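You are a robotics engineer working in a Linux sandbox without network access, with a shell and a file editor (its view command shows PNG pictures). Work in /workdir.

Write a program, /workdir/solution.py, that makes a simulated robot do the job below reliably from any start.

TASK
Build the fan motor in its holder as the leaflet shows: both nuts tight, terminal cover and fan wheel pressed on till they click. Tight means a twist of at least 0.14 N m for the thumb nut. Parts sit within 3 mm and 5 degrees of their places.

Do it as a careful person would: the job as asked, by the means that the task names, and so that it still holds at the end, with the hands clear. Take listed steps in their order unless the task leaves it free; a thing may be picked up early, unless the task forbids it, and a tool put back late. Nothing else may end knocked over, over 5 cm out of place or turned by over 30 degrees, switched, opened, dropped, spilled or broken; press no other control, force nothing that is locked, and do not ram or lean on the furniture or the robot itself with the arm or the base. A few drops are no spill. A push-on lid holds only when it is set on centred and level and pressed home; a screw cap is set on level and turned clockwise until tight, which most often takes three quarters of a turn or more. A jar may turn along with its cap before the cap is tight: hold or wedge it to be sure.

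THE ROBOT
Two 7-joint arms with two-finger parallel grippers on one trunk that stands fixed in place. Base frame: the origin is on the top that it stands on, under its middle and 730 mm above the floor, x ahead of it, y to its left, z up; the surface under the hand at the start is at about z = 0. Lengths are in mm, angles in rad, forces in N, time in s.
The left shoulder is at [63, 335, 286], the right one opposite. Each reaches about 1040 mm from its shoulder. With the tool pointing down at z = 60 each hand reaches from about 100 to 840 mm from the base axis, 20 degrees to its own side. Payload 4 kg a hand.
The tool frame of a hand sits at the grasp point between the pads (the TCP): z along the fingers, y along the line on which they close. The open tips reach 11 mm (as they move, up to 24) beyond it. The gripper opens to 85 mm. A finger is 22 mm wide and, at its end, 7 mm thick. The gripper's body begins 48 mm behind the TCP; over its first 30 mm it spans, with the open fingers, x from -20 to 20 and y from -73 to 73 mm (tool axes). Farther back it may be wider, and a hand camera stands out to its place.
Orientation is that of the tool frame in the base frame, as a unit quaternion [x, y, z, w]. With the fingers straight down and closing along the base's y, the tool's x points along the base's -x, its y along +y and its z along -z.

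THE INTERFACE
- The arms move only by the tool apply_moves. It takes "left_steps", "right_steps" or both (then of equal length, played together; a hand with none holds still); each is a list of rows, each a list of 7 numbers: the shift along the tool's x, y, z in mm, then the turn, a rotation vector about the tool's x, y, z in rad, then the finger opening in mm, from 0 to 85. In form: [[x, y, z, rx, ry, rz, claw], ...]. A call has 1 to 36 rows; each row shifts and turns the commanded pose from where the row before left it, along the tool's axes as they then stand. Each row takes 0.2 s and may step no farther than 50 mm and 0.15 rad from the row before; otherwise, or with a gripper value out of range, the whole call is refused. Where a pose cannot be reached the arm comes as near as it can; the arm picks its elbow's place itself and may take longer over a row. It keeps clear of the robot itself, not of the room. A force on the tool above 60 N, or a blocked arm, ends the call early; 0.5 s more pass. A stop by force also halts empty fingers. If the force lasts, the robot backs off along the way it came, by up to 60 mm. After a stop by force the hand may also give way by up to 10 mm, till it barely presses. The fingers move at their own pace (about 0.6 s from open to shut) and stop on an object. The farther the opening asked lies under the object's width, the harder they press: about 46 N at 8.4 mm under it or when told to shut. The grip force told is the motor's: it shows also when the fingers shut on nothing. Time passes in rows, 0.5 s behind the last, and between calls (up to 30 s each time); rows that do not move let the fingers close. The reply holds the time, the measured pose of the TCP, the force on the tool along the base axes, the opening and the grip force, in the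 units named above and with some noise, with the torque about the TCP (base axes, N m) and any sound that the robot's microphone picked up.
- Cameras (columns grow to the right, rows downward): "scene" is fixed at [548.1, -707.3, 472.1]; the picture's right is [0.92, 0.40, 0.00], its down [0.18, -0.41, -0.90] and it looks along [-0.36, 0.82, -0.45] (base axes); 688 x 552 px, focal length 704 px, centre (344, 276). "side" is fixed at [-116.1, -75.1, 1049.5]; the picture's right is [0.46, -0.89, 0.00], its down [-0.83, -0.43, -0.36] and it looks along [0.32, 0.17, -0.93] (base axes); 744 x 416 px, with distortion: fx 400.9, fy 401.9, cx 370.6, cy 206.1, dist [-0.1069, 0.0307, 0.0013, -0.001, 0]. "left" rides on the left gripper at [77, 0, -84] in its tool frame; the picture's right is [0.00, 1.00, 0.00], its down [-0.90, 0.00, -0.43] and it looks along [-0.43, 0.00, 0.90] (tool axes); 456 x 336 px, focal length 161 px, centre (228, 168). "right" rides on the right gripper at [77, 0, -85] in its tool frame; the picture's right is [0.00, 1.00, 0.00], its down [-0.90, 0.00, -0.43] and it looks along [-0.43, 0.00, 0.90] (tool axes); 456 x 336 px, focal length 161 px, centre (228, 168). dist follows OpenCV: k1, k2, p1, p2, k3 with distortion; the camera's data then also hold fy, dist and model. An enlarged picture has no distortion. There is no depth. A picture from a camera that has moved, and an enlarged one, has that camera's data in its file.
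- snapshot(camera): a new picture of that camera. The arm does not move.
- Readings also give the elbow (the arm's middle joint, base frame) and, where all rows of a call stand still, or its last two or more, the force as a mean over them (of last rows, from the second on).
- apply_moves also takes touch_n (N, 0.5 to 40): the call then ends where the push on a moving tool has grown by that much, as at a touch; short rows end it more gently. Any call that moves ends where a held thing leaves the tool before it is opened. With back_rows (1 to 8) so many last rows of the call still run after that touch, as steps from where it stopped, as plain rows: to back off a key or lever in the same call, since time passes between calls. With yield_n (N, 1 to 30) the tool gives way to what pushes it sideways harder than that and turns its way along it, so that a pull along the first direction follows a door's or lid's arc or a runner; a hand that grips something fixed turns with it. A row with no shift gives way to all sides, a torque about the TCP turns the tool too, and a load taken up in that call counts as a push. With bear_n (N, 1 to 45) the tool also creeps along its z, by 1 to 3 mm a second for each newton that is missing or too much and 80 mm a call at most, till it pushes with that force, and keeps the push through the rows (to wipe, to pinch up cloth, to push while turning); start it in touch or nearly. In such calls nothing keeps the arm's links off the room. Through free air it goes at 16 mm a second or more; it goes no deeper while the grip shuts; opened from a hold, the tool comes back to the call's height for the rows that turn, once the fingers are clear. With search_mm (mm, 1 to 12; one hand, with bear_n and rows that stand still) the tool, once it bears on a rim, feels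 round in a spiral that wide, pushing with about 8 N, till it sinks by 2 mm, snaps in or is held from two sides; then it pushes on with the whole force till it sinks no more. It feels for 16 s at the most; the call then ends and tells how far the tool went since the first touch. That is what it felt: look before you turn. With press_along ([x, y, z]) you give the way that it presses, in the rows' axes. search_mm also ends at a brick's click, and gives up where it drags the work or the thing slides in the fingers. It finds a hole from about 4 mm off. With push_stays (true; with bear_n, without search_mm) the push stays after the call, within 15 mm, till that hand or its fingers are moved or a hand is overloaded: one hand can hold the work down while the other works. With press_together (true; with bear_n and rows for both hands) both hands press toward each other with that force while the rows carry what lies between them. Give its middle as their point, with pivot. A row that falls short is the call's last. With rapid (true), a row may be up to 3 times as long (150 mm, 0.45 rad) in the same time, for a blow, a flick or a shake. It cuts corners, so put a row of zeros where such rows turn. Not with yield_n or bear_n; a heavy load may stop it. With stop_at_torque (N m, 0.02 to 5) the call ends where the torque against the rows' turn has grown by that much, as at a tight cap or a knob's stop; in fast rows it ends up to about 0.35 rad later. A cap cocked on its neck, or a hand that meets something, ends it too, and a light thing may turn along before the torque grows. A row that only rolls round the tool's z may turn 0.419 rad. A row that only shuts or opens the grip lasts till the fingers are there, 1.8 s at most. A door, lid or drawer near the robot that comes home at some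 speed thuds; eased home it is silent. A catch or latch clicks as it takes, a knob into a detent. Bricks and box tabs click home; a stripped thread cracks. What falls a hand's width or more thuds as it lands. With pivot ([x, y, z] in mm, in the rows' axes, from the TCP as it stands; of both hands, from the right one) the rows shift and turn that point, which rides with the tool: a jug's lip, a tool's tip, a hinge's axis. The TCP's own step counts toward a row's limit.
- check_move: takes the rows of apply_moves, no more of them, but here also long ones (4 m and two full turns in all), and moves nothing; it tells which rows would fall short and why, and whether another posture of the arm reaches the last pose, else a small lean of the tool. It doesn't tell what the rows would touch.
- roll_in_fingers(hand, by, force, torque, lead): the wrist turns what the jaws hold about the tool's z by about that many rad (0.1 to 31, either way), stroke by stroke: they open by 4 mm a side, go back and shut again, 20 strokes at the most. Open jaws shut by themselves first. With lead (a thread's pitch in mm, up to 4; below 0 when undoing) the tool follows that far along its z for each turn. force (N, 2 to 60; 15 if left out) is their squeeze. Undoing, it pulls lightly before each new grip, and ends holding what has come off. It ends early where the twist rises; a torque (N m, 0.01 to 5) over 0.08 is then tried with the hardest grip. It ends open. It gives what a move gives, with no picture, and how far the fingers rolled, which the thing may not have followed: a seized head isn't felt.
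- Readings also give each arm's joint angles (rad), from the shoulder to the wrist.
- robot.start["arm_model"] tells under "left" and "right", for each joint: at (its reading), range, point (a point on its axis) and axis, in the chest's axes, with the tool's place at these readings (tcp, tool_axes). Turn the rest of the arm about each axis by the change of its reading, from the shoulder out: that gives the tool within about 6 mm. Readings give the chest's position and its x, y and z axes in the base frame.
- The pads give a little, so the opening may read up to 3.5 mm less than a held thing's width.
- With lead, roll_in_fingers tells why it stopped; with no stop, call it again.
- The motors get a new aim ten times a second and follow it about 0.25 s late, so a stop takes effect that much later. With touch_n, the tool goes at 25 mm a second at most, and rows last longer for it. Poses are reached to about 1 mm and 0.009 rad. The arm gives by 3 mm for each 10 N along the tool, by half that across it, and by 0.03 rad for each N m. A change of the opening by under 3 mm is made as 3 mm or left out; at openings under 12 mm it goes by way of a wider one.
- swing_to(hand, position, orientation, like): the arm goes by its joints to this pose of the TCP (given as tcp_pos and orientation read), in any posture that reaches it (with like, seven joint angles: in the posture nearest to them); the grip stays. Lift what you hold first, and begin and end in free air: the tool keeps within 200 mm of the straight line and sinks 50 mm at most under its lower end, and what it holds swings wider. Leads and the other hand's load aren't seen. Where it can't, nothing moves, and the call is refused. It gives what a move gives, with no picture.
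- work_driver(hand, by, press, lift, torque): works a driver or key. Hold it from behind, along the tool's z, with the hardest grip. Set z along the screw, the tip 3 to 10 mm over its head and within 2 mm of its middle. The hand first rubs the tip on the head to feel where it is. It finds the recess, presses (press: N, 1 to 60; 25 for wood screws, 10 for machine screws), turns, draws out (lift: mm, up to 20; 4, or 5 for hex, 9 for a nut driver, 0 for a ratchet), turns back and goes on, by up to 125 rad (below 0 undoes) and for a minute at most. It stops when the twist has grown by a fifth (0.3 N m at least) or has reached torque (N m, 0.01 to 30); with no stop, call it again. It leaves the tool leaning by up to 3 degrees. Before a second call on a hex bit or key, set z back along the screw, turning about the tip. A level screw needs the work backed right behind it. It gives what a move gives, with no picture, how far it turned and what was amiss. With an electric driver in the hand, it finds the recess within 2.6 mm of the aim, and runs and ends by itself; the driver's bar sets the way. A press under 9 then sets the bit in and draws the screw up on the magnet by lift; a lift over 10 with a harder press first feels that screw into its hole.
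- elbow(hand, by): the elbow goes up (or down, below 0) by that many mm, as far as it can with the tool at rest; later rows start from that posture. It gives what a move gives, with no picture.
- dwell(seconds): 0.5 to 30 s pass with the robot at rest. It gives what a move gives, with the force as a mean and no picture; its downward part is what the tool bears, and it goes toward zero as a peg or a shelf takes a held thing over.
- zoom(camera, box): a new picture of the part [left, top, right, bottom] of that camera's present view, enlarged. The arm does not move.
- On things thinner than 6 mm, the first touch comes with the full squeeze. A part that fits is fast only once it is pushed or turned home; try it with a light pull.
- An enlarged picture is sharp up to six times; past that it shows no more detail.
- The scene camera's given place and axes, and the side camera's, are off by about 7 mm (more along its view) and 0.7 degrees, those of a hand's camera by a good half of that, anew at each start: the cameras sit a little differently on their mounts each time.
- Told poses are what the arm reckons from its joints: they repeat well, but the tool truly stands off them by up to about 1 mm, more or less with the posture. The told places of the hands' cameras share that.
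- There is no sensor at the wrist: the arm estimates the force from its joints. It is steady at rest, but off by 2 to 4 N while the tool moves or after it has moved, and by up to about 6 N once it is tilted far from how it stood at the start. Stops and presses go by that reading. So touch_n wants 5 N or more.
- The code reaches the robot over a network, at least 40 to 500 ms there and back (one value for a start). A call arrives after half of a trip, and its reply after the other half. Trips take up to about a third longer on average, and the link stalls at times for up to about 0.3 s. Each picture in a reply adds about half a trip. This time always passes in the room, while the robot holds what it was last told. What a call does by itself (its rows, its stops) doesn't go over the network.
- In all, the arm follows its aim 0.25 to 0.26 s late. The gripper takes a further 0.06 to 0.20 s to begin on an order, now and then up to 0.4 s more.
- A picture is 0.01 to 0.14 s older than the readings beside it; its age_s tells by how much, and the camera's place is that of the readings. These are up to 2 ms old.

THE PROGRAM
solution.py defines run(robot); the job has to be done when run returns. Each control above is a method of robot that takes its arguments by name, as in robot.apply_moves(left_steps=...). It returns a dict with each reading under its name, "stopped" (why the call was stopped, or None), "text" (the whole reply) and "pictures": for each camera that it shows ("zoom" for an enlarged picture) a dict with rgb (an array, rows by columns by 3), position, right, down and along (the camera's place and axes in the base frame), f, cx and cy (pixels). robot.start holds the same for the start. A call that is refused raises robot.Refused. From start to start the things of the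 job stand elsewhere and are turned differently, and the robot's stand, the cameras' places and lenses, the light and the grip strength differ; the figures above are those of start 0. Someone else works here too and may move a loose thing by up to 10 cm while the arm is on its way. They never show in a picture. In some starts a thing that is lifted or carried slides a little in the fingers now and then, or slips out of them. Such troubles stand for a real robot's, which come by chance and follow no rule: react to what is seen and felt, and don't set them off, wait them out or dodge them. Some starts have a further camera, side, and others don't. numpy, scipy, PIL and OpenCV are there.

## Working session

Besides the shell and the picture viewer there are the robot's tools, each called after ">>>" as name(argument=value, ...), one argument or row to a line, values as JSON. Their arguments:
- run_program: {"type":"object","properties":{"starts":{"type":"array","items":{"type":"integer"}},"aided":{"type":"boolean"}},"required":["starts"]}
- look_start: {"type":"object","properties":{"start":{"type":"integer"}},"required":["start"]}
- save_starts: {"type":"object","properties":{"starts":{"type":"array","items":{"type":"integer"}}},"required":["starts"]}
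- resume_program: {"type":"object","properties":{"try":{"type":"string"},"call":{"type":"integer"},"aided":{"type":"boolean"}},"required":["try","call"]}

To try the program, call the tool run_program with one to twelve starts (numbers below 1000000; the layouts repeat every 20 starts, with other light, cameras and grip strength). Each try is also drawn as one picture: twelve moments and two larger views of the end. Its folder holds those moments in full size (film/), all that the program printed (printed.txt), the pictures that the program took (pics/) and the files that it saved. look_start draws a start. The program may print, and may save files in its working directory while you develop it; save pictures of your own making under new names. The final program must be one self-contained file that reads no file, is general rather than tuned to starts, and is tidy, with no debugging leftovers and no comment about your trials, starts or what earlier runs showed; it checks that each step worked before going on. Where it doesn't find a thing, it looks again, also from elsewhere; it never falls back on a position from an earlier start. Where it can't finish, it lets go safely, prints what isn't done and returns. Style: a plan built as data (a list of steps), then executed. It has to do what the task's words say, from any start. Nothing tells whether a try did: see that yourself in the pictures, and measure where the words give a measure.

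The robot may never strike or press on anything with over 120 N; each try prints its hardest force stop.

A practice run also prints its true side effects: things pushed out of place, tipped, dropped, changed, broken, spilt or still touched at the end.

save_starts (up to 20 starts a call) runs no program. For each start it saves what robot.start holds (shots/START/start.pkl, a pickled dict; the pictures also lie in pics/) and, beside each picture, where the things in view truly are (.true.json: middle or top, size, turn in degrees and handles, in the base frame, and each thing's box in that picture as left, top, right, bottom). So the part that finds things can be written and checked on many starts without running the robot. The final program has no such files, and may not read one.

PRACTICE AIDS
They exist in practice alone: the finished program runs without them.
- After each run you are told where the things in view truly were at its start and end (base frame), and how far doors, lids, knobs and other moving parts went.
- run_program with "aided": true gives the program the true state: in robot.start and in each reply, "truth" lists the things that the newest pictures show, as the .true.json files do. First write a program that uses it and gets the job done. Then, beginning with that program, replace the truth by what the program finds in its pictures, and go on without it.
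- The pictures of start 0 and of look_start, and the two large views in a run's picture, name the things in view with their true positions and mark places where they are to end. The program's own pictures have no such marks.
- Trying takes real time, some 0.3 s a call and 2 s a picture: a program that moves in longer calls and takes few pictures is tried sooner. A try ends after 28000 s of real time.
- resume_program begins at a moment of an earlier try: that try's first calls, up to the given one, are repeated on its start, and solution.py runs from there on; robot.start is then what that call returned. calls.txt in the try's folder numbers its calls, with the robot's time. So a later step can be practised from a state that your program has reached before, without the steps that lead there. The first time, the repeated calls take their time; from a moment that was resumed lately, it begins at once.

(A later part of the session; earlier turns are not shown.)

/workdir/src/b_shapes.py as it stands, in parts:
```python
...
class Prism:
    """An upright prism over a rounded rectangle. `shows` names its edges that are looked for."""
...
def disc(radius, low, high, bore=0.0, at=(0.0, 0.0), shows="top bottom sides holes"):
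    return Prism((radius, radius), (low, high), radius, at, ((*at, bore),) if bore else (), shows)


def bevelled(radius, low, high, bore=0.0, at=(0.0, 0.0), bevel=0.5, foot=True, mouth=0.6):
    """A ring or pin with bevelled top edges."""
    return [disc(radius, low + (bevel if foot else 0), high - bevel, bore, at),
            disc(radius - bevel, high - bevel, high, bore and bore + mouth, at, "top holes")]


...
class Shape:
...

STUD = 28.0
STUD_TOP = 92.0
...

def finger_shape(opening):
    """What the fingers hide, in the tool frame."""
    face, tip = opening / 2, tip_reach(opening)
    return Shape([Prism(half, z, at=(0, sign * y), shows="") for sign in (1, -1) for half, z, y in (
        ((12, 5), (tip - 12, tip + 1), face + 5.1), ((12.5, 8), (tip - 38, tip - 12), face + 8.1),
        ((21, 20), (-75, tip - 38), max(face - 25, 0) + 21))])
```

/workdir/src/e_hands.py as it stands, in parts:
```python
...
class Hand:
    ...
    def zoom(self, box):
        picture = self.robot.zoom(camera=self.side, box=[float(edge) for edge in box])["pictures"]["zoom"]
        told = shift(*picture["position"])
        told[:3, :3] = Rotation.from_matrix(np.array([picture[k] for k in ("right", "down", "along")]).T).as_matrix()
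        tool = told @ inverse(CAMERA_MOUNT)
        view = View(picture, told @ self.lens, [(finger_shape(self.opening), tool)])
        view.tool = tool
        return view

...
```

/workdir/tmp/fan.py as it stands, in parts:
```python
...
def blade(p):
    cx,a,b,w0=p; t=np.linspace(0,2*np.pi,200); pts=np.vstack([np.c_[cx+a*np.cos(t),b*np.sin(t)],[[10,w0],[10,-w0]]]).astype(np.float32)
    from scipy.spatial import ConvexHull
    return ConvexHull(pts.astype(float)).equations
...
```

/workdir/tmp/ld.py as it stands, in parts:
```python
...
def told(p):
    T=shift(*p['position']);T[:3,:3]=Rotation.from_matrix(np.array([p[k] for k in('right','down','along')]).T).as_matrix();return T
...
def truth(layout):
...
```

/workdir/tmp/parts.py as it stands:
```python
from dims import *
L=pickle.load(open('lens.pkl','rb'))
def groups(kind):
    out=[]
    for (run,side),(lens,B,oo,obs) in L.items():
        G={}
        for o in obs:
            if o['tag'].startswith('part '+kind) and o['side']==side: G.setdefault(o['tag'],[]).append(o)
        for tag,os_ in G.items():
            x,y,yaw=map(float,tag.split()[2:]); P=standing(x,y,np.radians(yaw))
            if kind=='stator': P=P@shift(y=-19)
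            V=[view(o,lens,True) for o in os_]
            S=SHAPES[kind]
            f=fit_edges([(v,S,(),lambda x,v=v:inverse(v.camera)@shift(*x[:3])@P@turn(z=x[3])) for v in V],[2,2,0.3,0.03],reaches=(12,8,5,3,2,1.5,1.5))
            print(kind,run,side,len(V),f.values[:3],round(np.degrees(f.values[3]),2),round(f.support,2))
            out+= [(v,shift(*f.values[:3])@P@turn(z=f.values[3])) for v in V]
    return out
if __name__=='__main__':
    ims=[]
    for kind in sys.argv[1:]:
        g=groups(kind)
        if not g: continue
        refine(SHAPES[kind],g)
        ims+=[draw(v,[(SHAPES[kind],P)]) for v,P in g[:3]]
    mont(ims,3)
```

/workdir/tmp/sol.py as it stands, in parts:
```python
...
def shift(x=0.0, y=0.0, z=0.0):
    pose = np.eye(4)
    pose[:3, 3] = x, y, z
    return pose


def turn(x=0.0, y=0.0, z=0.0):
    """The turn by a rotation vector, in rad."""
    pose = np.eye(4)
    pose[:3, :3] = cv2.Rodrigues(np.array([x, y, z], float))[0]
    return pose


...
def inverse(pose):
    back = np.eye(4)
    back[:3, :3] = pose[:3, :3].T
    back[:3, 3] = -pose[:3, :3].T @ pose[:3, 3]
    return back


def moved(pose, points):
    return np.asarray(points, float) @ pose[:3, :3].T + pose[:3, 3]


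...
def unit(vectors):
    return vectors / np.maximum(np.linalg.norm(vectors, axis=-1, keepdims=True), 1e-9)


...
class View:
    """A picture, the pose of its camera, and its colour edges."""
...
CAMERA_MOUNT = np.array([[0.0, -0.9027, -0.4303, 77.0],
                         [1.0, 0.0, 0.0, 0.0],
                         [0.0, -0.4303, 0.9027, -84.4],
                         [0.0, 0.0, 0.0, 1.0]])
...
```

View /workdir/tmp/m.png

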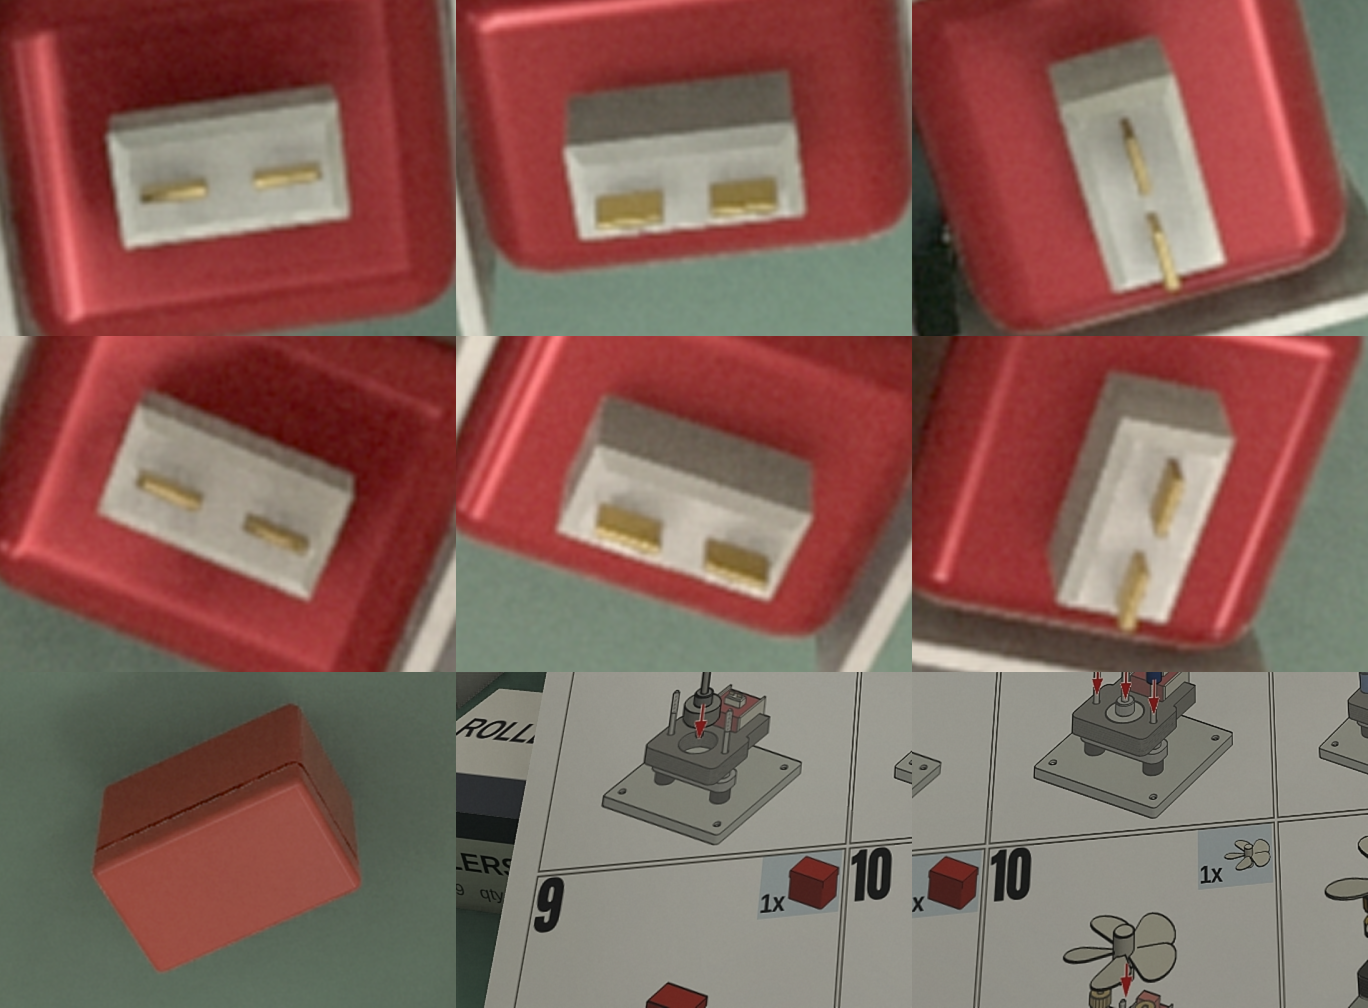

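```bash
cd /workdir && python - <<'EOF'
import re
s=open('src/b_shapes.py').read()
a=s.index('STUD = 28.0'); b=s.index('def finger_shape')
s=s[:a]+'''def fan_blades():
    """The rims of the five pitched blades: straight flanks and an oval tip."""
    angles = np.linspace(-1.95, 1.95, 31)
    tip = np.column_stack([44 + 18 * np.cos(angles), 21.7 * np.sin(angles)])
    flank = np.linspace((13, -6.9), tip[0], 10, endpoint=False)
    rim = np.column_stack([np.vstack([flank, tip, flank[::-1] * (1, -1)]), np.zeros(51)])
    along = unit(np.gradient(rim, axis=0))
    blades = [shift(z=28.4) @ turn(z=k * 2 * np.pi / 5) @ turn(x=0.29) for k in range(5)]
    return [np.column_stack([moved(blade, rim), along @ blade[:3, :3].T, 0 * rim + (0, 0, 1)]) for blade in blades]


PLATE = 14.0
STUD = 28.0
STUD_TOP = 92.0
STUD_HOLES = ((-STUD, 0, 2.75), (STUD, 0, 2.75))
TERMINAL = 46.0

SHAPES = {
    "bracket": Shape(
        [Prism((58, 55), (6, PLATE), 3, (0, 15), tuple((x, y, 2.6) for x in (-48, 48) for y in (-28, 58)), "top holes"),
         Prism((10, 5), (PLATE, 40), 0, (0, 44), shows="top")]
        + [prism for x in (-STUD, STUD) for prism in (disc(2.5, PLATE, 90.5, at=(x, 0), shows="sides"),
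                                                      disc(1.5, 90.5, STUD_TOP, at=(x, 0), shows="top"))], 2.5),
    "bush": Shape([disc(8, 0.4, 11.6, 2.8)]),
    "spacer": Shape(bevelled(6.15, 0, 19, 2.8), 1.0),
    "collar": Shape(bevelled(7.5, 0, 8, 3.3)),
    "nut": Shape([disc(7, 0.3, 8), disc(10.6, 8.5, 19.7, 3.0)]),
    "cover": Shape([Prism((10.25, 6.25), (0, 13.8))]),
    "bridge": Shape([Prism((38, 11), (0.2, 8), 8), disc(8, 8.3, 10.6, 3.2)]
                    + [disc(6, 8.3, 13.7, 2.75, (x, 0)) for x in (-STUD, STUD)], 1.5),
    "strap": Shape([Prism((38, 11), (0.2, 8), 8, holes=STUD_HOLES), disc(8, 8.3, 10.6, 3.2)], 1.5),
    "stator": Shape(
        [Prism((36, 25), (0, 14), 6, holes=STUD_HOLES + ((0, 0, 15.6),)),
         Prism((16, 14), (0, 22), 4, (0, TERMINAL), shows=""), Prism((8, 4), (22, 29.2), 0, (0, TERMINAL))]
        + [prism for sign in (-1, 1) for prism in (Prism((5.2, 15.4), (0, 13.7), 0, (sign * 24.6, 40.4)),
                                                   Prism((1, 16), (0, 25), 0, (sign * 18, 47), shows="top"))], 2.0),
    "rotor": Shape([disc(3, 0, 18, shows="sides"), disc(15, 18.5, 30.7), disc(7.4, 31, 39.8),
                    disc(3, 40, 75, shows="bottom sides"), disc(2, 75, 76, shows="top")]),
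    "fan": Shape([disc(11, 0, 28, shows=""), disc(11, 28.4, 47)], 2.0, fan_blades()),
}


'''+s[b:]
open('src/b_shapes.py','w').write(s)
s=open('src/e_hands.py').read()
s=s.replace('''        told = shift(*picture["position"])
        told[:3, :3] = Rotation.from_matrix(np.array([picture[k] for k in ("right", "down", "along")]).T).as_matrix()
        tool = told @ inverse(CAMERA_MOUNT)
        view = View(picture, told @ self.lens, [(finger_shape(self.opening), tool)])
''','''        axes = np.array([picture[name] for name in ("right", "down", "along")]).T
        tool = self.tool
        tool[:3, :3] = Rotation.from_matrix(axes @ CAMERA_MOUNT[:3, :3].T).as_matrix()
        view = View(picture, tool @ CAMERA_MOUNT @ self.lens, [(finger_shape(self.opening), tool)])
''')
open('src/e_hands.py','w').write(s)
EOF
echo 'FULL=False' > tmp/c0.py; python build.py tmp/rec.py tmp/collect.py tmp/c0.py; cd tmp; sed -i 's/\[2,2,0.3,0.03\]/[2,2,0.1,0.03]/' parts.py; python dims.py; python parts.py stator rotor fan nut| grep -v rim; python - <<'EOF'
from ld import *
for l in range(20):
    T=truth(l); b=[P[:2,3] for k,P in T if k=='bracket']
    print(l,b,len(T))
EOF
```

```text
008_start2 left [-1.43  0.8   6.01] [ 0.   -0.03 -0.2 ] [0.09 0.22 0.82] 0.86
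008_start2 right [0.01 5.04 3.64] [ 0.51 -0.2   0.3 ] [0.44 0.05 0.77] 0.92
008_start4 left [-1.11 -1.66  1.04] [-0.09  0.48  0.23] [0.13 0.09 0.99] 0.9
008_start4 right [0.91 0.28 2.93] [ 0.41 -0.09  0.29] [ 0.1   0.16 -0.12] 0.94
  rim0 c[ 0. 15. 14.] h[58. 55.] d_half[0.12 0.11] d_c[ 0.   -0.03] dz -0.18 sup 0.84 n4743
  rim1 c[-48. -28.  14.] h[2.55 2.55] d_half[-0.02 -0.03] d_c[0.09 0.09] dz -0.30 sup 0.79 n448
  rim2 c[-48.  58.  14.] h[2.55 2.55] d_half[-0.01 -0.07] d_c[ 0.11 -0.19] dz -0.25 sup 0.79 n448
  rim3 c[ 48. -28.  14.] h[2.55 2.55] d_half[-0.02 -0.08] d_c[-0.16  0.04] dz -0.32 sup 0.76 n384
  rim4 c[48. 58. 14.] h[2.55 2.55] d_half[-0.06 -0.06] d_c[-0.13 -0.19] dz -0.31 sup 0.78 n384
  rim5 c[ 0. 44. 40.] h[10.  5.] d_half[-0.01  1.33] d_c[-0.07  1.42] dz -0.62 sup 0.46 n672
  rim6 c[-28.   0.  92.] h[1.06 1.06] d_half[0.02 0.02] d_c[ 0.08 -0.04] dz -0.70 sup 0.59 n96
  rim7 c[28.  0. 92.] h[1.06 1.06] d_half[0.06 0.05] d_c[-0.16 -0.05] dz -0.63 sup 0.64 n96
stator 008_start2 left 3 [-0.2  -0.25  0.04] 0.41 0.87
stator 008_start4 left 3 [-0.15 -0.27  0.13] 0.18 0.81
rotor 008_start2 left 3 [ 0.14  0.08 -0.05] 0.0 0.79
rotor 008_start4 left 3 [ 0.71 -0.25 -0.04] -0.0 0.86
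fan 008_start2 right 3 [-1.97 -3.32  0.11] -0.23 0.8
fan 008_start4 right 3 [-0.81  3.31 -0.1 ] -0.31 0.87
nut 008_start2 left 1 [-0.38  0.17 -0.  ] 0.0 0.74
nut 008_start2 right 3 [ 0.08  0.2  -0.02] -0.0 0.71
nut 008_start4 left 1 [ 0.02 -0.81  0.  ] -0.0 0.76
nut 008_start4 right 3 [ 0.76  0.32 -0.04] 0.0 0.65
0 [array([339., 110.])] 14
1 [array([289., 160.])] 14
2 [array([339.,  60.])] 14
3 [array([339.,  10.])] 14
4 [array([339., 110.])] 14
5 [] 13
6 [] 13
7 [array([339.,  10.])] 14
8 [array([339., 110.])] 14
9 [array([289.,  60.])] 14
10 [] 13
11 [] 13
12 [array([339.,  10.])] 14
13 [array([339., -90.])] 14
14 [array([339.,  10.])] 14
15 [] 13
16 [] 13
17 [array([339.,  10.])] 14
18 [array([289., 160.])] 14
19 [] 13
```

>>> run_program(
  starts=[0,1,3,5,6,7,8,9,10,11,12,13],
  aided=true,
)

```text
start 0: the program ran to its end; ended at 24 s after 12 calls; force stops 0; side effects: none; picture: runs/009_start0/film.png
truly, at the start (base frame, mm): rubber bush middle [235.0, 150.0, 6.0], turned 7.0 degrees; blue spacer middle [234.0, -96.0, 10.0], turned 74.0 degrees; rubber bush middle [234.0, 312.0, 6.0], turned 102.0 degrees; blue spacer middle [108.0, -1.0, 10.0], turned -92.0 degrees; grey bearing bridge middle [141.0, 420.0, 7.0], turned 37.0 degrees; stator middle [420.0, 255.0, 15.0], turned -15.0 degrees; rotor middle [404.0, 385.0, 38.0], turned -131.0 degrees; orange thrust collar middle [239.0, -195.0, 4.0], turned -152.0 degrees; gold bearing strap middle [107.0, -129.0, 6.0], turned 110.0 degrees; thumb nut middle [321.0, 276.0, 10.0], turned -123.0 degrees; thumb nut middle [425.0, -11.0, 10.0], turned 85.0 degrees; terminal cover middle [198.0, -199.0, 7.0], turned 158.0 degrees; fan wheel middle [458.0, -138.0, 24.0], turned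 59.0 degrees; fan bracket middle [354.0, 110.0, 49.0], turned -90.0 degrees; roller carton middle [639.0, 460.0, 28.0], turned -97.0 degrees; leaflet middle [623.0, 176.0, 133.0], turned -85.0 degrees
truly, at the end (base frame, mm): rubber bush middle [235.0, 150.0, 6.0], turned 7.0 degrees; blue spacer middle [234.0, -96.0, 10.0], turned 74.0 degrees; rubber bush middle [234.0, 312.0, 6.0], turned 102.0 degrees; blue spacer middle [108.0, -1.0, 10.0], turned -92.0 degrees; grey bearing bridge middle [141.0, 420.0, 7.0], turned 37.0 degrees; stator middle [420.0, 255.0, 15.0], turned -15.0 degrees; rotor middle [404.0, 385.0, 38.0], turned -131.0 degrees; orange thrust collar middle [239.0, -195.0, 4.0], turned -152.0 degrees; gold bearing strap middle [107.0, -129.0, 6.0], turned 110.0 degrees; thumb nut middle [321.0, 276.0, 10.0], turned -123.0 degrees; thumb nut middle [425.0, -11.0, 10.0], turned 85.0 degrees; terminal cover middle [198.0, -199.0, 7.0], turned 158.0 degrees; fan wheel middle [458.0, -138.0, 24.0], turned 59.0 degrees; leaflet middle [623.0, 176.0, 133.0], turned -85.0 degrees; fuse carton middle [639.0, -210.0, 18.0], turned -84.0 degrees; blue microswitch middle [418.0, -325.0, 6.0], turned -82.0 degrees
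left 15.3 [ 0.607 -0.286 -0.009  1.902 -0.005  1.527  2.529]
left 18.1 [ 0.274  0.318  0.084  1.288 -0.03   1.538  2.737]
right 20.9 [ 0.613 -0.286 -0.003  1.902 -0.005  1.527  2.524]
right 23.4 [ 0.272  0.323  0.082  1.279 -0.03   1.546  2.738]

start 1: the program ran to its end; ended at 24 s after 12 calls; force stops 0; side effects: none; picture: runs/009_start1/film.png
truly, at the start (base frame, mm): rubber bush middle [287.0, 262.0, 6.0], turned 75.0 degrees; blue spacer middle [283.0, -208.0, 10.0], turned -159.0 degrees; rubber bush middle [396.0, 481.0, 6.0], turned 52.0 degrees; blue spacer middle [93.0, 153.0, 10.0], turned -50.0 degrees; grey bearing bridge middle [457.0, 422.0, 7.0], turned -78.0 degrees; stator middle [154.0, 471.0, 15.0], turned 147.0 degrees; rotor middle [153.0, 337.0, 38.0], turned -134.0 degrees; orange thrust collar middle [324.0, 17.0, 4.0], turned -46.0 degrees; gold bearing strap middle [270.0, 309.0, 6.0], turned -179.0 degrees; thumb nut middle [239.0, 24.0, 10.0], turned 77.0 degrees; thumb nut middle [64.0, 61.0, 10.0], turned -22.0 degrees; terminal cover middle [148.0, 269.0, 7.0], turned -14.0 degrees; fan wheel middle [85.0, -179.0, 24.0], turned 129.0 degrees; fan bracket middle [304.0, 160.0, 49.0], turned -90.0 degrees; door hook carton middle [589.0, 660.0, 35.0], turned -78.0 degrees; leaflet middle [600.0, 232.0, 133.0], turned -90.0 degrees
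truly, at the end (base frame, mm): rubber bush middle [287.0, 262.0, 6.0], turned 75.0 degrees; blue spacer middle [283.0, -208.0, 10.0], turned -159.0 degrees; rubber bush middle [396.0, 481.0, 6.0], turned 52.0 degrees; blue spacer middle [93.0, 153.0, 10.0], turned -50.0 degrees; grey bearing bridge middle [457.0, 422.0, 7.0], turned -78.0 degrees; stator middle [154.0, 471.0, 15.0], turned 147.0 degrees; rotor middle [153.0, 337.0, 38.0], turned -134.0 degrees; orange thrust collar middle [324.0, 17.0, 4.0], turned -46.0 degrees; gold bearing strap middle [270.0, 309.0, 6.0], turned -179.0 degrees; thumb nut middle [239.0, 24.0, 10.0], turned 77.0 degrees; thumb nut middle [64.0, 61.0, 10.0], turned -22.0 degrees; terminal cover middle [148.0, 269.0, 7.0], turned -14.0 degrees; fan wheel middle [85.0, -179.0, 24.0], turned 129.0 degrees; leaflet middle [600.0, 232.0, 133.0], turned -90.0 degrees; fuse carton middle [589.0, -160.0, 18.0], turned -84.0 degrees; lamp carton middle [694.0, -160.0, 48.0], turned -90.0 degrees
left 14.9 [ 6.140e-01 -2.880e-01 -7.000e-03  1.904e+00 -2.000e-03  1.524e+00
  2.520e+00]
left 17.7 [ 0.269  0.321  0.075  1.281 -0.024  1.543  2.735]
right 21.1 [ 0.611 -0.286 -0.005  1.902 -0.005  1.527  2.527]
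right 23.7 [ 0.278  0.319  0.082  1.285 -0.024  1.538  2.738]

start 3: the program ran to its end; ended at 14 s after 12 calls; force stops 0; side effects: none; picture: runs/009_start3/film.png
truly, at the start (base frame, mm): rubber bush middle [388.0, 167.0, 6.0], turned 176.0 degrees; blue spacer middle [206.0, -308.0, 10.0], turned 133.0 degrees; rubber bush middle [314.0, 197.0, 6.0], turned 117.0 degrees; blue spacer middle [213.0, 30.0, 10.0], turned -80.0 degrees; grey bearing bridge middle [163.0, 36.0, 7.0], turned -75.0 degrees; stator middle [191.0, 369.0, 15.0], turned 61.0 degrees; rotor middle [230.0, 184.0, 38.0], turned -152.0 degrees; orange thrust collar middle [468.0, -179.0, 4.0], turned -93.0 degrees; gold bearing strap middle [197.0, -205.0, 6.0], turned 166.0 degrees; thumb nut middle [108.0, -206.0, 10.0], turned 49.0 degrees; thumb nut middle [358.0, -343.0, 10.0], turned -27.0 degrees; terminal cover middle [278.0, -103.0, 7.0], turned -157.0 degrees; fan wheel middle [373.0, -191.0, 24.0], turned -175.0 degrees; leaflet middle [613.0, 57.0, 133.0], turned -90.0 degrees; fan bracket middle [354.0, 10.0, 49.0], turned -90.0 degrees; roller carton middle [639.0, 360.0, 28.0], turned -97.0 degrees
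truly, at the end (base frame, mm): rubber bush middle [388.0, 167.0, 6.0], turned 176.0 degrees; blue spacer middle [206.0, -308.0, 10.0], turned 133.0 degrees; rubber bush middle [314.0, 197.0, 6.0], turned 117.0 degrees; blue spacer middle [213.0, 30.0, 10.0], turned -80.0 degrees; grey bearing bridge middle [163.0, 36.0, 7.0], turned -75.0 degrees; stator middle [191.0, 369.0, 15.0], turned 61.0 degrees; rotor middle [230.0, 184.0, 38.0], turned -152.0 degrees; orange thrust collar middle [468.0, -179.0, 4.0], turned -93.0 degrees; gold bearing strap middle [197.0, -205.0, 6.0], turned 166.0 degrees; thumb nut middle [108.0, -206.0, 10.0], turned 49.0 degrees; thumb nut middle [358.0, -343.0, 10.0], turned -27.0 degrees; terminal cover middle [278.0, -103.0, 7.0], turned -157.0 degrees; fan wheel middle [373.0, -191.0, 24.0], turned -175.0 degrees; leaflet middle [613.0, 57.0, 133.0], turned -90.0 degrees; fuse carton middle [639.0, -310.0, 18.0], turned -84.0 degrees; roller carton middle [639.0, 360.0, 28.0], turned -97.0 degrees
left 2.4 [ 0.6   -0.291 -0.014  1.904 -0.007  1.525  2.529]
left 5.9 [ 0.281  0.319  0.089  1.285 -0.028  1.541  2.738]
right 9.5 [ 0.6   -0.286 -0.019  1.902 -0.003  1.527  2.524]
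right 12.9 [ 0.271  0.316  0.077  1.29  -0.026  1.534  2.735]

start 5: the program ran to its end; ended at 26 s after 12 calls; force stops 0; side effects: none; picture: runs/009_start5/film.png
truly, at the start (base frame, mm): rubber bush middle [157.0, -47.0, 6.0], turned -90.0 degrees; blue spacer middle [147.0, 66.0, 10.0], turned -58.0 degrees; rubber bush middle [154.0, -94.0, 6.0], turned -4.0 degrees; blue spacer middle [80.0, -204.0, 10.0], turned 124.0 degrees; grey bearing bridge middle [151.0, 267.0, 7.0], turned -138.0 degrees; stator middle [348.0, 232.0, 15.0], turned 113.0 degrees; rotor middle [82.0, 66.0, 38.0], turned -161.0 degrees; orange thrust collar middle [87.0, -68.0, 4.0], turned -146.0 degrees; gold bearing strap middle [71.0, -148.0, 6.0], turned -25.0 degrees; thumb nut middle [470.0, -187.0, 10.0], turned -39.0 degrees; thumb nut middle [14.0, -212.0, 10.0], turned -84.0 degrees; terminal cover middle [218.0, -72.0, 7.0], turned -30.0 degrees; fan wheel middle [295.0, -167.0, 24.0], turned -84.0 degrees; leaflet middle [528.0, -580.0, 133.0], turned -90.0 degrees; leaflet middle [561.0, 105.0, 133.0], turned -84.0 degrees; blue microswitch middle [318.0, -375.0, 6.0], turned -82.0 degrees
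truly, at the end (base frame, mm): rubber bush middle [157.0, -47.0, 6.0], turned -90.0 degrees; blue spacer middle [147.0, 66.0, 10.0], turned -58.0 degrees; rubber bush middle [154.0, -94.0, 6.0], turned -4.0 degrees; blue spacer middle [80.0, -204.0, 10.0], turned 124.0 degrees; grey bearing bridge middle [151.0, 267.0, 7.0], turned -138.0 degrees; stator middle [348.0, 232.0, 15.0], turned 113.0 degrees; rotor middle [82.0, 66.0, 38.0], turned -161.0 degrees; orange thrust collar middle [87.0, -68.0, 4.0], turned -146.0 degrees; gold bearing strap middle [71.0, -148.0, 6.0], turned -25.0 degrees; thumb nut middle [470.0, -187.0, 10.0], turned -39.0 degrees; thumb nut middle [14.0, -212.0, 10.0], turned -84.0 degrees; terminal cover middle [218.0, -72.0, 7.0], turned -30.0 degrees; fan wheel middle [295.0, -167.0, 24.0], turned -84.0 degrees; leaflet middle [561.0, 105.0, 133.0], turned -84.0 degrees; fuse carton middle [539.0, -260.0, 18.0], turned -84.0 degrees; lamp carton middle [644.0, -260.0, 48.0], turned -90.0 degrees
left 3.8 [ 0.581 -0.288 -0.028  1.902 -0.007  1.527  2.529]
left 6.7 [ 0.269  0.323  0.077  1.281 -0.028  1.541  2.74 ]
right 22.3 [ 6.110e-01 -2.860e-01 -1.000e-02  1.902e+00 -2.000e-03  1.525e+00
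  2.522e+00]
right 25.2 [ 0.274  0.321  0.082  1.281 -0.026  1.541  2.73 ]

start 6: the program ran to its end; ended at 13 s after 12 calls; force stops 0; side effects: none; picture: runs/009_start6/film.png
truly, at the start (base frame, mm): rubber bush middle [263.0, -193.0, 6.0], turned 14.0 degrees; blue spacer middle [141.0, -223.0, 10.0], turned -28.0 degrees; rubber bush middle [201.0, -136.0, 6.0], turned -7.0 degrees; blue spacer middle [394.0, 119.0, 10.0], turned -179.0 degrees; grey bearing bridge middle [480.0, 266.0, 7.0], turned -19.0 degrees; stator middle [281.0, 339.0, 15.0], turned 63.0 degrees; rotor middle [115.0, 261.0, 38.0], turned 17.0 degrees; orange thrust collar middle [274.0, -94.0, 4.0], turned 155.0 degrees; gold bearing strap middle [160.0, 182.0, 6.0], turned -109.0 degrees; thumb nut middle [190.0, 28.0, 10.0], turned -176.0 degrees; thumb nut middle [197.0, -242.0, 10.0], turned -83.0 degrees; terminal cover middle [180.0, -61.0, 7.0], turned -97.0 degrees; fan wheel middle [441.0, -289.0, 24.0], turned -70.0 degrees; fuse carton middle [639.0, -310.0, 18.0], turned -84.0 degrees; leaflet middle [674.0, -22.0, 133.0], turned -93.0 degrees; blue microswitch middle [418.0, -425.0, 6.0], turned -82.0 degrees
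truly, at the end (base frame, mm): rubber bush middle [263.0, -193.0, 6.0], turned 14.0 degrees; blue spacer middle [141.0, -223.0, 10.0], turned -28.0 degrees; rubber bush middle [201.0, -136.0, 6.0], turned -7.0 degrees; blue spacer middle [394.0, 119.0, 10.0], turned -179.0 degrees; grey bearing bridge middle [480.0, 266.0, 7.0], turned -19.0 degrees; stator middle [281.0, 339.0, 15.0], turned 63.0 degrees; rotor middle [115.0, 261.0, 38.0], turned 17.0 degrees; orange thrust collar middle [274.0, -94.0, 4.0], turned 155.0 degrees; gold bearing strap middle [160.0, 182.0, 6.0], turned -109.0 degrees; thumb nut middle [190.0, 28.0, 10.0], turned -176.0 degrees; thumb nut middle [197.0, -242.0, 10.0], turned -83.0 degrees; terminal cover middle [180.0, -61.0, 7.0], turned -97.0 degrees; fan wheel middle [441.0, -289.0, 24.0], turned -70.0 degrees; fuse carton middle [639.0, -310.0, 18.0], turned -84.0 degrees; roller carton middle [639.0, 360.0, 28.0], turned -97.0 degrees; leaflet middle [674.0, -22.0, 133.0], turned -93.0 degrees
left 2.4 [ 0.597 -0.286 -0.016  1.902 -0.005  1.527  2.531]
left 5.5 [ 0.278  0.318  0.089  1.288 -0.031  1.538  2.74 ]
right 9.1 [ 0.599 -0.284 -0.021  1.902 -0.005  1.527  2.527]
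right 12.2 [ 0.276  0.319  0.084  1.285 -0.026  1.539  2.735]

start 7: the program ran to its end; ended at 19 s after 12 calls; force stops 0; side effects: none; picture: runs/009_start7/film.png
truly, at the start (base frame, mm): rubber bush middle [449.0, -132.0, 6.0], turned -141.0 degrees; blue spacer middle [371.0, 113.0, 10.0], turned 87.0 degrees; rubber bush middle [293.0, 224.0, 6.0], turned -135.0 degrees; blue spacer middle [251.0, 21.0, 10.0], turned 69.0 degrees; grey bearing bridge middle [467.0, 88.0, 7.0], turned 106.0 degrees; stator middle [55.0, 219.0, 15.0], turned -5.0 degrees; rotor middle [367.0, 168.0, 38.0], turned 165.0 degrees; orange thrust collar middle [214.0, 9.0, 4.0], turned 174.0 degrees; gold bearing strap middle [390.0, -141.0, 6.0], turned 53.0 degrees; thumb nut middle [485.0, -28.0, 10.0], turned 28.0 degrees; thumb nut middle [497.0, -131.0, 10.0], turned -90.0 degrees; terminal cover middle [218.0, 58.0, 7.0], turned -50.0 degrees; fan wheel middle [84.0, -185.0, 24.0], turned 166.0 degrees; fan bracket middle [354.0, 10.0, 49.0], turned -90.0 degrees; leaflet middle [641.0, 9.0, 133.0], turned -89.0 degrees; fuse carton middle [639.0, -310.0, 18.0], turned -84.0 degrees
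truly, at the end (base frame, mm): rubber bush middle [449.0, -132.0, 6.0], turned -141.0 degrees; blue spacer middle [371.0, 113.0, 10.0], turned 87.0 degrees; rubber bush middle [293.0, 224.0, 6.0], turned -135.0 degrees; blue spacer middle [251.0, 21.0, 10.0], turned 69.0 degrees; grey bearing bridge middle [467.0, 88.0, 7.0], turned 106.0 degrees; stator middle [55.0, 219.0, 15.0], turned -5.0 degrees; rotor middle [367.0, 168.0, 38.0], turned 165.0 degrees; orange thrust collar middle [214.0, 9.0, 4.0], turned 174.0 degrees; gold bearing strap middle [390.0, -141.0, 6.0], turned 53.0 degrees; thumb nut middle [485.0, -28.0, 10.0], turned 28.0 degrees; thumb nut middle [497.0, -131.0, 10.0], turned -90.0 degrees; terminal cover middle [218.0, 58.0, 7.0], turned -50.0 degrees; fan wheel middle [84.0, -185.0, 24.0], turned 166.0 degrees; fuse carton middle [639.0, -310.0, 18.0], turned -84.0 degrees; leaflet middle [641.0, 9.0, 133.0], turned -89.0 degrees; roller carton middle [639.0, 360.0, 28.0], turned -97.0 degrees
left 2.6 [ 0.6   -0.29  -0.017  1.904 -0.005  1.525  2.522]
left 7.1 [ 0.272  0.323  0.079  1.281 -0.024  1.543  2.731]
right 12.7 [ 0.599 -0.288 -0.023  1.904 -0.003  1.525  2.52 ]
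right 17.2 [ 0.269  0.319  0.075  1.285 -0.023  1.539  2.733]

start 8: the program ran to its end; ended at 28 s after 12 calls; force stops 0; side effects: none; picture: runs/009_start8/film.png
truly, at the start (base frame, mm): rubber bush middle [358.0, 266.0, 6.0], turned 140.0 degrees; blue spacer middle [281.0, -128.0, 10.0], turned 159.0 degrees; rubber bush middle [290.0, 285.0, 6.0], turned -38.0 degrees; blue spacer middle [311.0, -1.0, 10.0], turned 125.0 degrees; grey bearing bridge middle [161.0, 365.0, 7.0], turned 40.0 degrees; stator middle [453.0, -12.0, 15.0], turned 75.0 degrees; rotor middle [459.0, 278.0, 38.0], turned 32.0 degrees; orange thrust collar middle [479.0, 194.0, 4.0], turned -103.0 degrees; gold bearing strap middle [159.0, 80.0, 6.0], turned -38.0 degrees; thumb nut middle [203.0, 234.0, 10.0], turned -119.0 degrees; thumb nut middle [113.0, -72.0, 10.0], turned -102.0 degrees; terminal cover middle [258.0, -12.0, 7.0], turned 162.0 degrees; fan wheel middle [458.0, -189.0, 24.0], turned 76.0 degrees; roller carton middle [639.0, 460.0, 28.0], turned -97.0 degrees; fan bracket middle [354.0, 110.0, 49.0], turned -90.0 degrees; door hook carton middle [639.0, 610.0, 35.0], turned -78.0 degrees
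truly, at the end (base frame, mm): rubber bush middle [358.0, 266.0, 6.0], turned 140.0 degrees; blue spacer middle [281.0, -128.0, 10.0], turned 159.0 degrees; rubber bush middle [290.0, 285.0, 6.0], turned -38.0 degrees; blue spacer middle [311.0, -1.0, 10.0], turned 125.0 degrees; grey bearing bridge middle [161.0, 365.0, 7.0], turned 40.0 degrees; stator middle [453.0, -12.0, 15.0], turned 75.0 degrees; rotor middle [459.0, 278.0, 38.0], turned 32.0 degrees; orange thrust collar middle [479.0, 194.0, 4.0], turned -103.0 degrees; gold bearing strap middle [159.0, 80.0, 6.0], turned -38.0 degrees; thumb nut middle [203.0, 234.0, 10.0], turned -119.0 degrees; thumb nut middle [113.0, -72.0, 10.0], turned -102.0 degrees; terminal cover middle [258.0, -12.0, 7.0], turned 162.0 degrees; fan wheel middle [458.0, -189.0, 24.0], turned 76.0 degrees; leaflet middle [626.0, 144.0, 133.0], turned -92.0 degrees; fuse carton middle [639.0, -210.0, 18.0], turned -84.0 degrees; blue microswitch middle [418.0, -325.0, 6.0], turned -82.0 degrees
left 15.6 [ 0.613 -0.286 -0.005  1.902 -0.003  1.527  2.524]
left 19.5 [ 0.274  0.319  0.075  1.285 -0.021  1.539  2.735]
right 23.2 [ 0.604 -0.288 -0.016  1.904 -0.003  1.524  2.524]
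right 27.1 [ 0.274  0.318  0.08   1.286 -0.026  1.536  2.738]

start 9: the program ran to its end; ended at 25 s after 12 calls; force stops 0; side effects: none; picture: runs/009_start9/film.png
truly, at the start (base frame, mm): rubber bush middle [180.0, 133.0, 6.0], turned -149.0 degrees; blue spacer middle [435.0, 137.0, 10.0], turned -168.0 degrees; rubber bush middle [365.0, 309.0, 6.0], turned -11.0 degrees; blue spacer middle [428.0, 92.0, 10.0], turned 36.0 degrees; grey bearing bridge middle [170.0, 0.0, 7.0], turned 32.0 degrees; stator middle [385.0, 216.0, 15.0], turned 169.0 degrees; rotor middle [225.0, 311.0, 38.0], turned -50.0 degrees; orange thrust collar middle [257.0, 176.0, 4.0], turned -179.0 degrees; gold bearing strap middle [46.0, -241.0, 6.0], turned -162.0 degrees; thumb nut middle [301.0, 195.0, 10.0], turned -100.0 degrees; thumb nut middle [324.0, -64.0, 10.0], turned 162.0 degrees; terminal cover middle [382.0, -117.0, 7.0], turned 103.0 degrees; fan wheel middle [325.0, -230.0, 24.0], turned 41.0 degrees; roller carton middle [589.0, 410.0, 28.0], turned -97.0 degrees; fan bracket middle [304.0, 60.0, 49.0], turned -90.0 degrees; leaflet middle [582.0, 37.0, 133.0], turned -85.0 degrees
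truly, at the end (base frame, mm): rubber bush middle [180.0, 133.0, 6.0], turned -149.0 degrees; blue spacer middle [435.0, 137.0, 10.0], turned -168.0 degrees; rubber bush middle [365.0, 309.0, 6.0], turned -11.0 degrees; blue spacer middle [428.0, 92.0, 10.0], turned 36.0 degrees; grey bearing bridge middle [170.0, 0.0, 7.0], turned 32.0 degrees; stator middle [385.0, 216.0, 15.0], turned 169.0 degrees; rotor middle [225.0, 311.0, 38.0], turned -50.0 degrees; orange thrust collar middle [257.0, 176.0, 4.0], turned -179.0 degrees; gold bearing strap middle [46.0, -241.0, 6.0], turned -162.0 degrees; thumb nut middle [301.0, 195.0, 10.0], turned -100.0 degrees; thumb nut middle [324.0, -64.0, 10.0], turned 162.0 degrees; terminal cover middle [382.0, -117.0, 7.0], turned 103.0 degrees; fan wheel middle [325.0, -230.0, 24.0], turned 41.0 degrees; leaflet middle [582.0, 37.0, 133.0], turned -85.0 degrees; fuse carton middle [589.0, -260.0, 18.0], turned -84.0 degrees; lamp carton middle [694.0, -260.0, 48.0], turned -90.0 degrees
left 15.7 [ 6.200e-01 -2.880e-01 -2.000e-03  1.904e+00 -2.000e-03  1.525e+00
  2.517e+00]
left 18.7 [ 0.271  0.319  0.073  1.283 -0.021  1.541  2.733]
right 21.5 [ 6.070e-01 -2.900e-01 -1.400e-02  1.904e+00 -2.000e-03  1.524e+00
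  2.524e+00]
right 24.4 [ 0.272  0.321  0.084  1.281 -0.031  1.543  2.74 ]

start 10: the program ran to its end; ended at 14 s after 12 calls; force stops 0; side effects: none; picture: runs/009_start10/film.png
truly, at the start (base frame, mm): rubber bush middle [327.0, 224.0, 6.0], turned -124.0 degrees; blue spacer middle [137.0, -177.0, 10.0], turned -90.0 degrees; rubber bush middle [355.0, 355.0, 6.0], turned -118.0 degrees; blue spacer middle [321.0, -100.0, 10.0], turned -117.0 degrees; grey bearing bridge middle [498.0, 95.0, 7.0], turned -89.0 degrees; stator middle [454.0, 228.0, 15.0], turned -80.0 degrees; rotor middle [218.0, 226.0, 38.0], turned 160.0 degrees; orange thrust collar middle [494.0, -142.0, 4.0], turned 16.0 degrees; gold bearing strap middle [218.0, -229.0, 6.0], turned 135.0 degrees; thumb nut middle [283.0, -171.0, 10.0], turned -88.0 degrees; thumb nut middle [213.0, -4.0, 10.0], turned 77.0 degrees; terminal cover middle [260.0, -122.0, 7.0], turned -95.0 degrees; fan wheel middle [420.0, -253.0, 24.0], turned 79.0 degrees; fuse carton middle [639.0, -310.0, 18.0], turned -84.0 degrees; blue microswitch middle [418.0, -425.0, 6.0], turned -82.0 degrees; leaflet middle [649.0, 0.0, 133.0], turned -94.0 degrees
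truly, at the end (base frame, mm): rubber bush middle [327.0, 224.0, 6.0], turned -124.0 degrees; blue spacer middle [137.0, -177.0, 10.0], turned -90.0 degrees; rubber bush middle [355.0, 355.0, 6.0], turned -118.0 degrees; blue spacer middle [321.0, -100.0, 10.0], turned -117.0 degrees; grey bearing bridge middle [498.0, 95.0, 7.0], turned -89.0 degrees; stator middle [454.0, 228.0, 15.0], turned -80.0 degrees; rotor middle [218.0, 226.0, 38.0], turned 160.0 degrees; orange thrust collar middle [494.0, -142.0, 4.0], turned 16.0 degrees; gold bearing strap middle [218.0, -229.0, 6.0], turned 135.0 degrees; thumb nut middle [283.0, -171.0, 10.0], turned -88.0 degrees; thumb nut middle [213.0, -4.0, 10.0], turned 77.0 degrees; terminal cover middle [260.0, -122.0, 7.0], turned -95.0 degrees; fan wheel middle [420.0, -253.0, 24.0], turned 79.0 degrees; fuse carton middle [639.0, -310.0, 18.0], turned -84.0 degrees; roller carton middle [639.0, 360.0, 28.0], turned -97.0 degrees; leaflet middle [649.0, 0.0, 133.0], turned -94.0 degrees
left 2.7 [ 0.6   -0.288 -0.014  1.906 -0.005  1.524  2.525]
left 6.0 [ 0.272  0.319  0.075  1.285 -0.023  1.539  2.731]
right 10.4 [ 0.597 -0.291 -0.019  1.906 -0.003  1.522  2.525]
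right 13.6 [ 0.274  0.319  0.082  1.285 -0.026  1.541  2.735]

start 11: the program ran to its end; ended at 25 s after 12 calls; force stops 0; side effects: none; picture: runs/009_start11/film.png
truly, at the start (base frame, mm): rubber bush middle [259.0, 112.0, 6.0], turned -71.0 degrees; blue spacer middle [37.0, -229.0, 10.0], turned 172.0 degrees; rubber bush middle [338.0, 88.0, 6.0], turned 61.0 degrees; blue spacer middle [355.0, -150.0, 10.0], turned 67.0 degrees; grey bearing bridge middle [104.0, 183.0, 7.0], turned -178.0 degrees; stator middle [458.0, 138.0, 15.0], turned 26.0 degrees; rotor middle [544.0, 217.0, 38.0], turned 10.0 degrees; orange thrust collar middle [421.0, -189.0, 4.0], turned 104.0 degrees; gold bearing strap middle [479.0, 4.0, 6.0], turned -132.0 degrees; thumb nut middle [185.0, -107.0, 10.0], turned -102.0 degrees; thumb nut middle [224.0, -56.0, 10.0], turned 70.0 degrees; terminal cover middle [442.0, -153.0, 7.0], turned 82.0 degrees; fan wheel middle [334.0, -327.0, 24.0], turned 155.0 degrees; fuse carton middle [639.0, -360.0, 18.0], turned -84.0 degrees; lamp carton middle [744.0, -360.0, 48.0], turned -90.0 degrees; blue microswitch middle [418.0, -475.0, 6.0], turned -82.0 degrees
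truly, at the end (base frame, mm): rubber bush middle [259.0, 112.0, 6.0], turned -71.0 degrees; blue spacer middle [37.0, -229.0, 10.0], turned 172.0 degrees; rubber bush middle [338.0, 88.0, 6.0], turned 61.0 degrees; blue spacer middle [355.0, -150.0, 10.0], turned 67.0 degrees; grey bearing bridge middle [104.0, 183.0, 7.0], turned -178.0 degrees; stator middle [458.0, 138.0, 15.0], turned 26.0 degrees; rotor middle [544.0, 217.0, 38.0], turned 10.0 degrees; orange thrust collar middle [421.0, -189.0, 4.0], turned 104.0 degrees; gold bearing strap middle [479.0, 4.0, 6.0], turned -132.0 degrees; thumb nut middle [185.0, -107.0, 10.0], turned -102.0 degrees; thumb nut middle [224.0, -56.0, 10.0], turned 70.0 degrees; terminal cover middle [442.0, -153.0, 7.0], turned 82.0 degrees; fan wheel middle [334.0, -327.0, 24.0], turned 155.0 degrees; leaflet middle [639.0, -84.0, 133.0], turned -86.0 degrees; roller carton middle [639.0, 310.0, 28.0], turned -97.0 degrees; fuse carton middle [639.0, -360.0, 18.0], turned -84.0 degrees
left 2.7 [ 0.604 -0.29  -0.01   1.904 -0.007  1.525  2.529]
left 5.6 [ 0.278  0.321  0.086  1.281 -0.03   1.543  2.74 ]
right 21.8 [ 0.606 -0.284 -0.012  1.902 -0.005  1.525  2.522]
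right 24.9 [ 0.272  0.319  0.08   1.283 -0.028  1.541  2.738]

start 12: the program ran to its end; ended at 12 s after 12 calls; force stops 0; side effects: none; picture: runs/009_start12/film.png
truly, at the start (base frame, mm): rubber bush middle [279.0, 203.0, 6.0], turned -176.0 degrees; blue spacer middle [403.0, -209.0, 10.0], turned 41.0 degrees; rubber bush middle [425.0, -106.0, 6.0], turned -142.0 degrees; blue spacer middle [198.0, -324.0, 10.0], turned 118.0 degrees; grey bearing bridge middle [197.0, 293.0, 7.0], turned -63.0 degrees; stator middle [128.0, -39.0, 15.0], turned -140.0 degrees; rotor middle [477.0, 201.0, 38.0], turned 3.0 degrees; orange thrust collar middle [277.0, 128.0, 4.0], turned 174.0 degrees; gold bearing strap middle [226.0, 49.0, 6.0], turned 102.0 degrees; thumb nut middle [368.0, 183.0, 10.0], turned 110.0 degrees; thumb nut middle [373.0, -160.0, 10.0], turned 7.0 degrees; terminal cover middle [226.0, -24.0, 7.0], turned 17.0 degrees; fan wheel middle [182.0, -192.0, 24.0], turned -120.0 degrees; fan bracket middle [354.0, 10.0, 49.0], turned -90.0 degrees; leaflet middle [645.0, 19.0, 133.0], turned -81.0 degrees; fuse carton middle [639.0, -310.0, 18.0], turned -84.0 degrees
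truly, at the end (base frame, mm): rubber bush middle [279.0, 203.0, 6.0], turned -176.0 degrees; blue spacer middle [403.0, -209.0, 10.0], turned 41.0 degrees; rubber bush middle [425.0, -106.0, 6.0], turned -142.0 degrees; blue spacer middle [198.0, -324.0, 10.0], turned 118.0 degrees; grey bearing bridge middle [197.0, 293.0, 7.0], turned -63.0 degrees; stator middle [128.0, -39.0, 15.0], turned -140.0 degrees; rotor middle [477.0, 201.0, 38.0], turned 3.0 degrees; orange thrust collar middle [277.0, 128.0, 4.0], turned 174.0 degrees; gold bearing strap middle [226.0, 49.0, 6.0], turned 102.0 degrees; thumb nut middle [368.0, 183.0, 10.0], turned 110.0 degrees; thumb nut middle [373.0, -160.0, 10.0], turned 7.0 degrees; terminal cover middle [226.0, -24.0, 7.0], turned 17.0 degrees; fan wheel middle [182.0, -192.0, 24.0], turned -120.0 degrees; leaflet middle [645.0, 19.0, 133.0], turned -81.0 degrees; fuse carton middle [639.0, -310.0, 18.0], turned -84.0 degrees; roller carton middle [639.0, 360.0, 28.0], turned -97.0 degrees
left 3.6 [ 0.595 -0.286 -0.021  1.902 -0.005  1.527  2.524]
left 6.3 [ 0.279  0.321  0.086  1.285 -0.024  1.539  2.735]
right 9.1 [ 0.604 -0.29  -0.012  1.902 -0.005  1.527  2.529]
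right 11.8 [ 0.276  0.319  0.084  1.286 -0.026  1.538  2.74 ]

start 13: the program ran to its end; ended at 13 s after 12 calls; force stops 0; side effects: none; picture: runs/009_start13/film.png
truly, at the start (base frame, mm): rubber bush middle [378.0, 241.0, 6.0], turned -155.0 degrees; blue spacer middle [171.0, 126.0, 10.0], turned -48.0 degrees; rubber bush middle [178.0, -2.0, 6.0], turned 149.0 degrees; blue spacer middle [266.0, 81.0, 10.0], turned 2.0 degrees; grey bearing bridge middle [449.0, 161.0, 7.0], turned -38.0 degrees; stator middle [154.0, 231.0, 15.0], turned -23.0 degrees; rotor middle [478.0, -52.0, 38.0], turned -139.0 degrees; orange thrust collar middle [348.0, -249.0, 4.0], turned -83.0 degrees; gold bearing strap middle [307.0, -209.0, 6.0], turned -84.0 degrees; thumb nut middle [197.0, -325.0, 10.0], turned -77.0 degrees; thumb nut middle [395.0, -232.0, 10.0], turned 104.0 degrees; terminal cover middle [215.0, -89.0, 7.0], turned -17.0 degrees; fan wheel middle [413.0, -377.0, 24.0], turned -164.0 degrees; fuse carton middle [639.0, -410.0, 18.0], turned -84.0 degrees; blue microswitch middle [418.0, -525.0, 6.0], turned -82.0 degrees; fan bracket middle [354.0, -90.0, 49.0], turned -90.0 degrees
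truly, at the end (base frame, mm): rubber bush middle [378.0, 241.0, 6.0], turned -155.0 degrees; blue spacer middle [171.0, 126.0, 10.0], turned -48.0 degrees; rubber bush middle [178.0, -2.0, 6.0], turned 149.0 degrees; blue spacer middle [266.0, 81.0, 10.0], turned 2.0 degrees; grey bearing bridge middle [449.0, 161.0, 7.0], turned -38.0 degrees; stator middle [154.0, 231.0, 15.0], turned -23.0 degrees; rotor middle [478.0, -52.0, 38.0], turned -139.0 degrees; orange thrust collar middle [348.0, -249.0, 4.0], turned -83.0 degrees; gold bearing strap middle [307.0, -209.0, 6.0], turned -84.0 degrees; thumb nut middle [197.0, -325.0, 10.0], turned -77.0 degrees; thumb nut middle [395.0, -232.0, 10.0], turned 104.0 degrees; terminal cover middle [215.0, -89.0, 7.0], turned -17.0 degrees; fan wheel middle [413.0, -377.0, 24.0], turned -164.0 degrees; leaflet middle [651.0, -94.0, 133.0], turned -83.0 degrees; roller carton middle [639.0, 260.0, 28.0], turned -97.0 degrees; fan bracket middle [354.0, -90.0, 49.0], turned -90.0 degrees
left 2.1 [ 0.597 -0.29  -0.019  1.906 -0.003  1.524  2.527]
left 5.3 [ 0.276  0.318  0.079  1.283 -0.023  1.545  2.731]
right 10.3 [ 0.597 -0.286 -0.021  1.902 -0.003  1.529  2.522]
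right 12.8 [ 0.271  0.319  0.077  1.285 -0.024  1.538  2.74 ]
```

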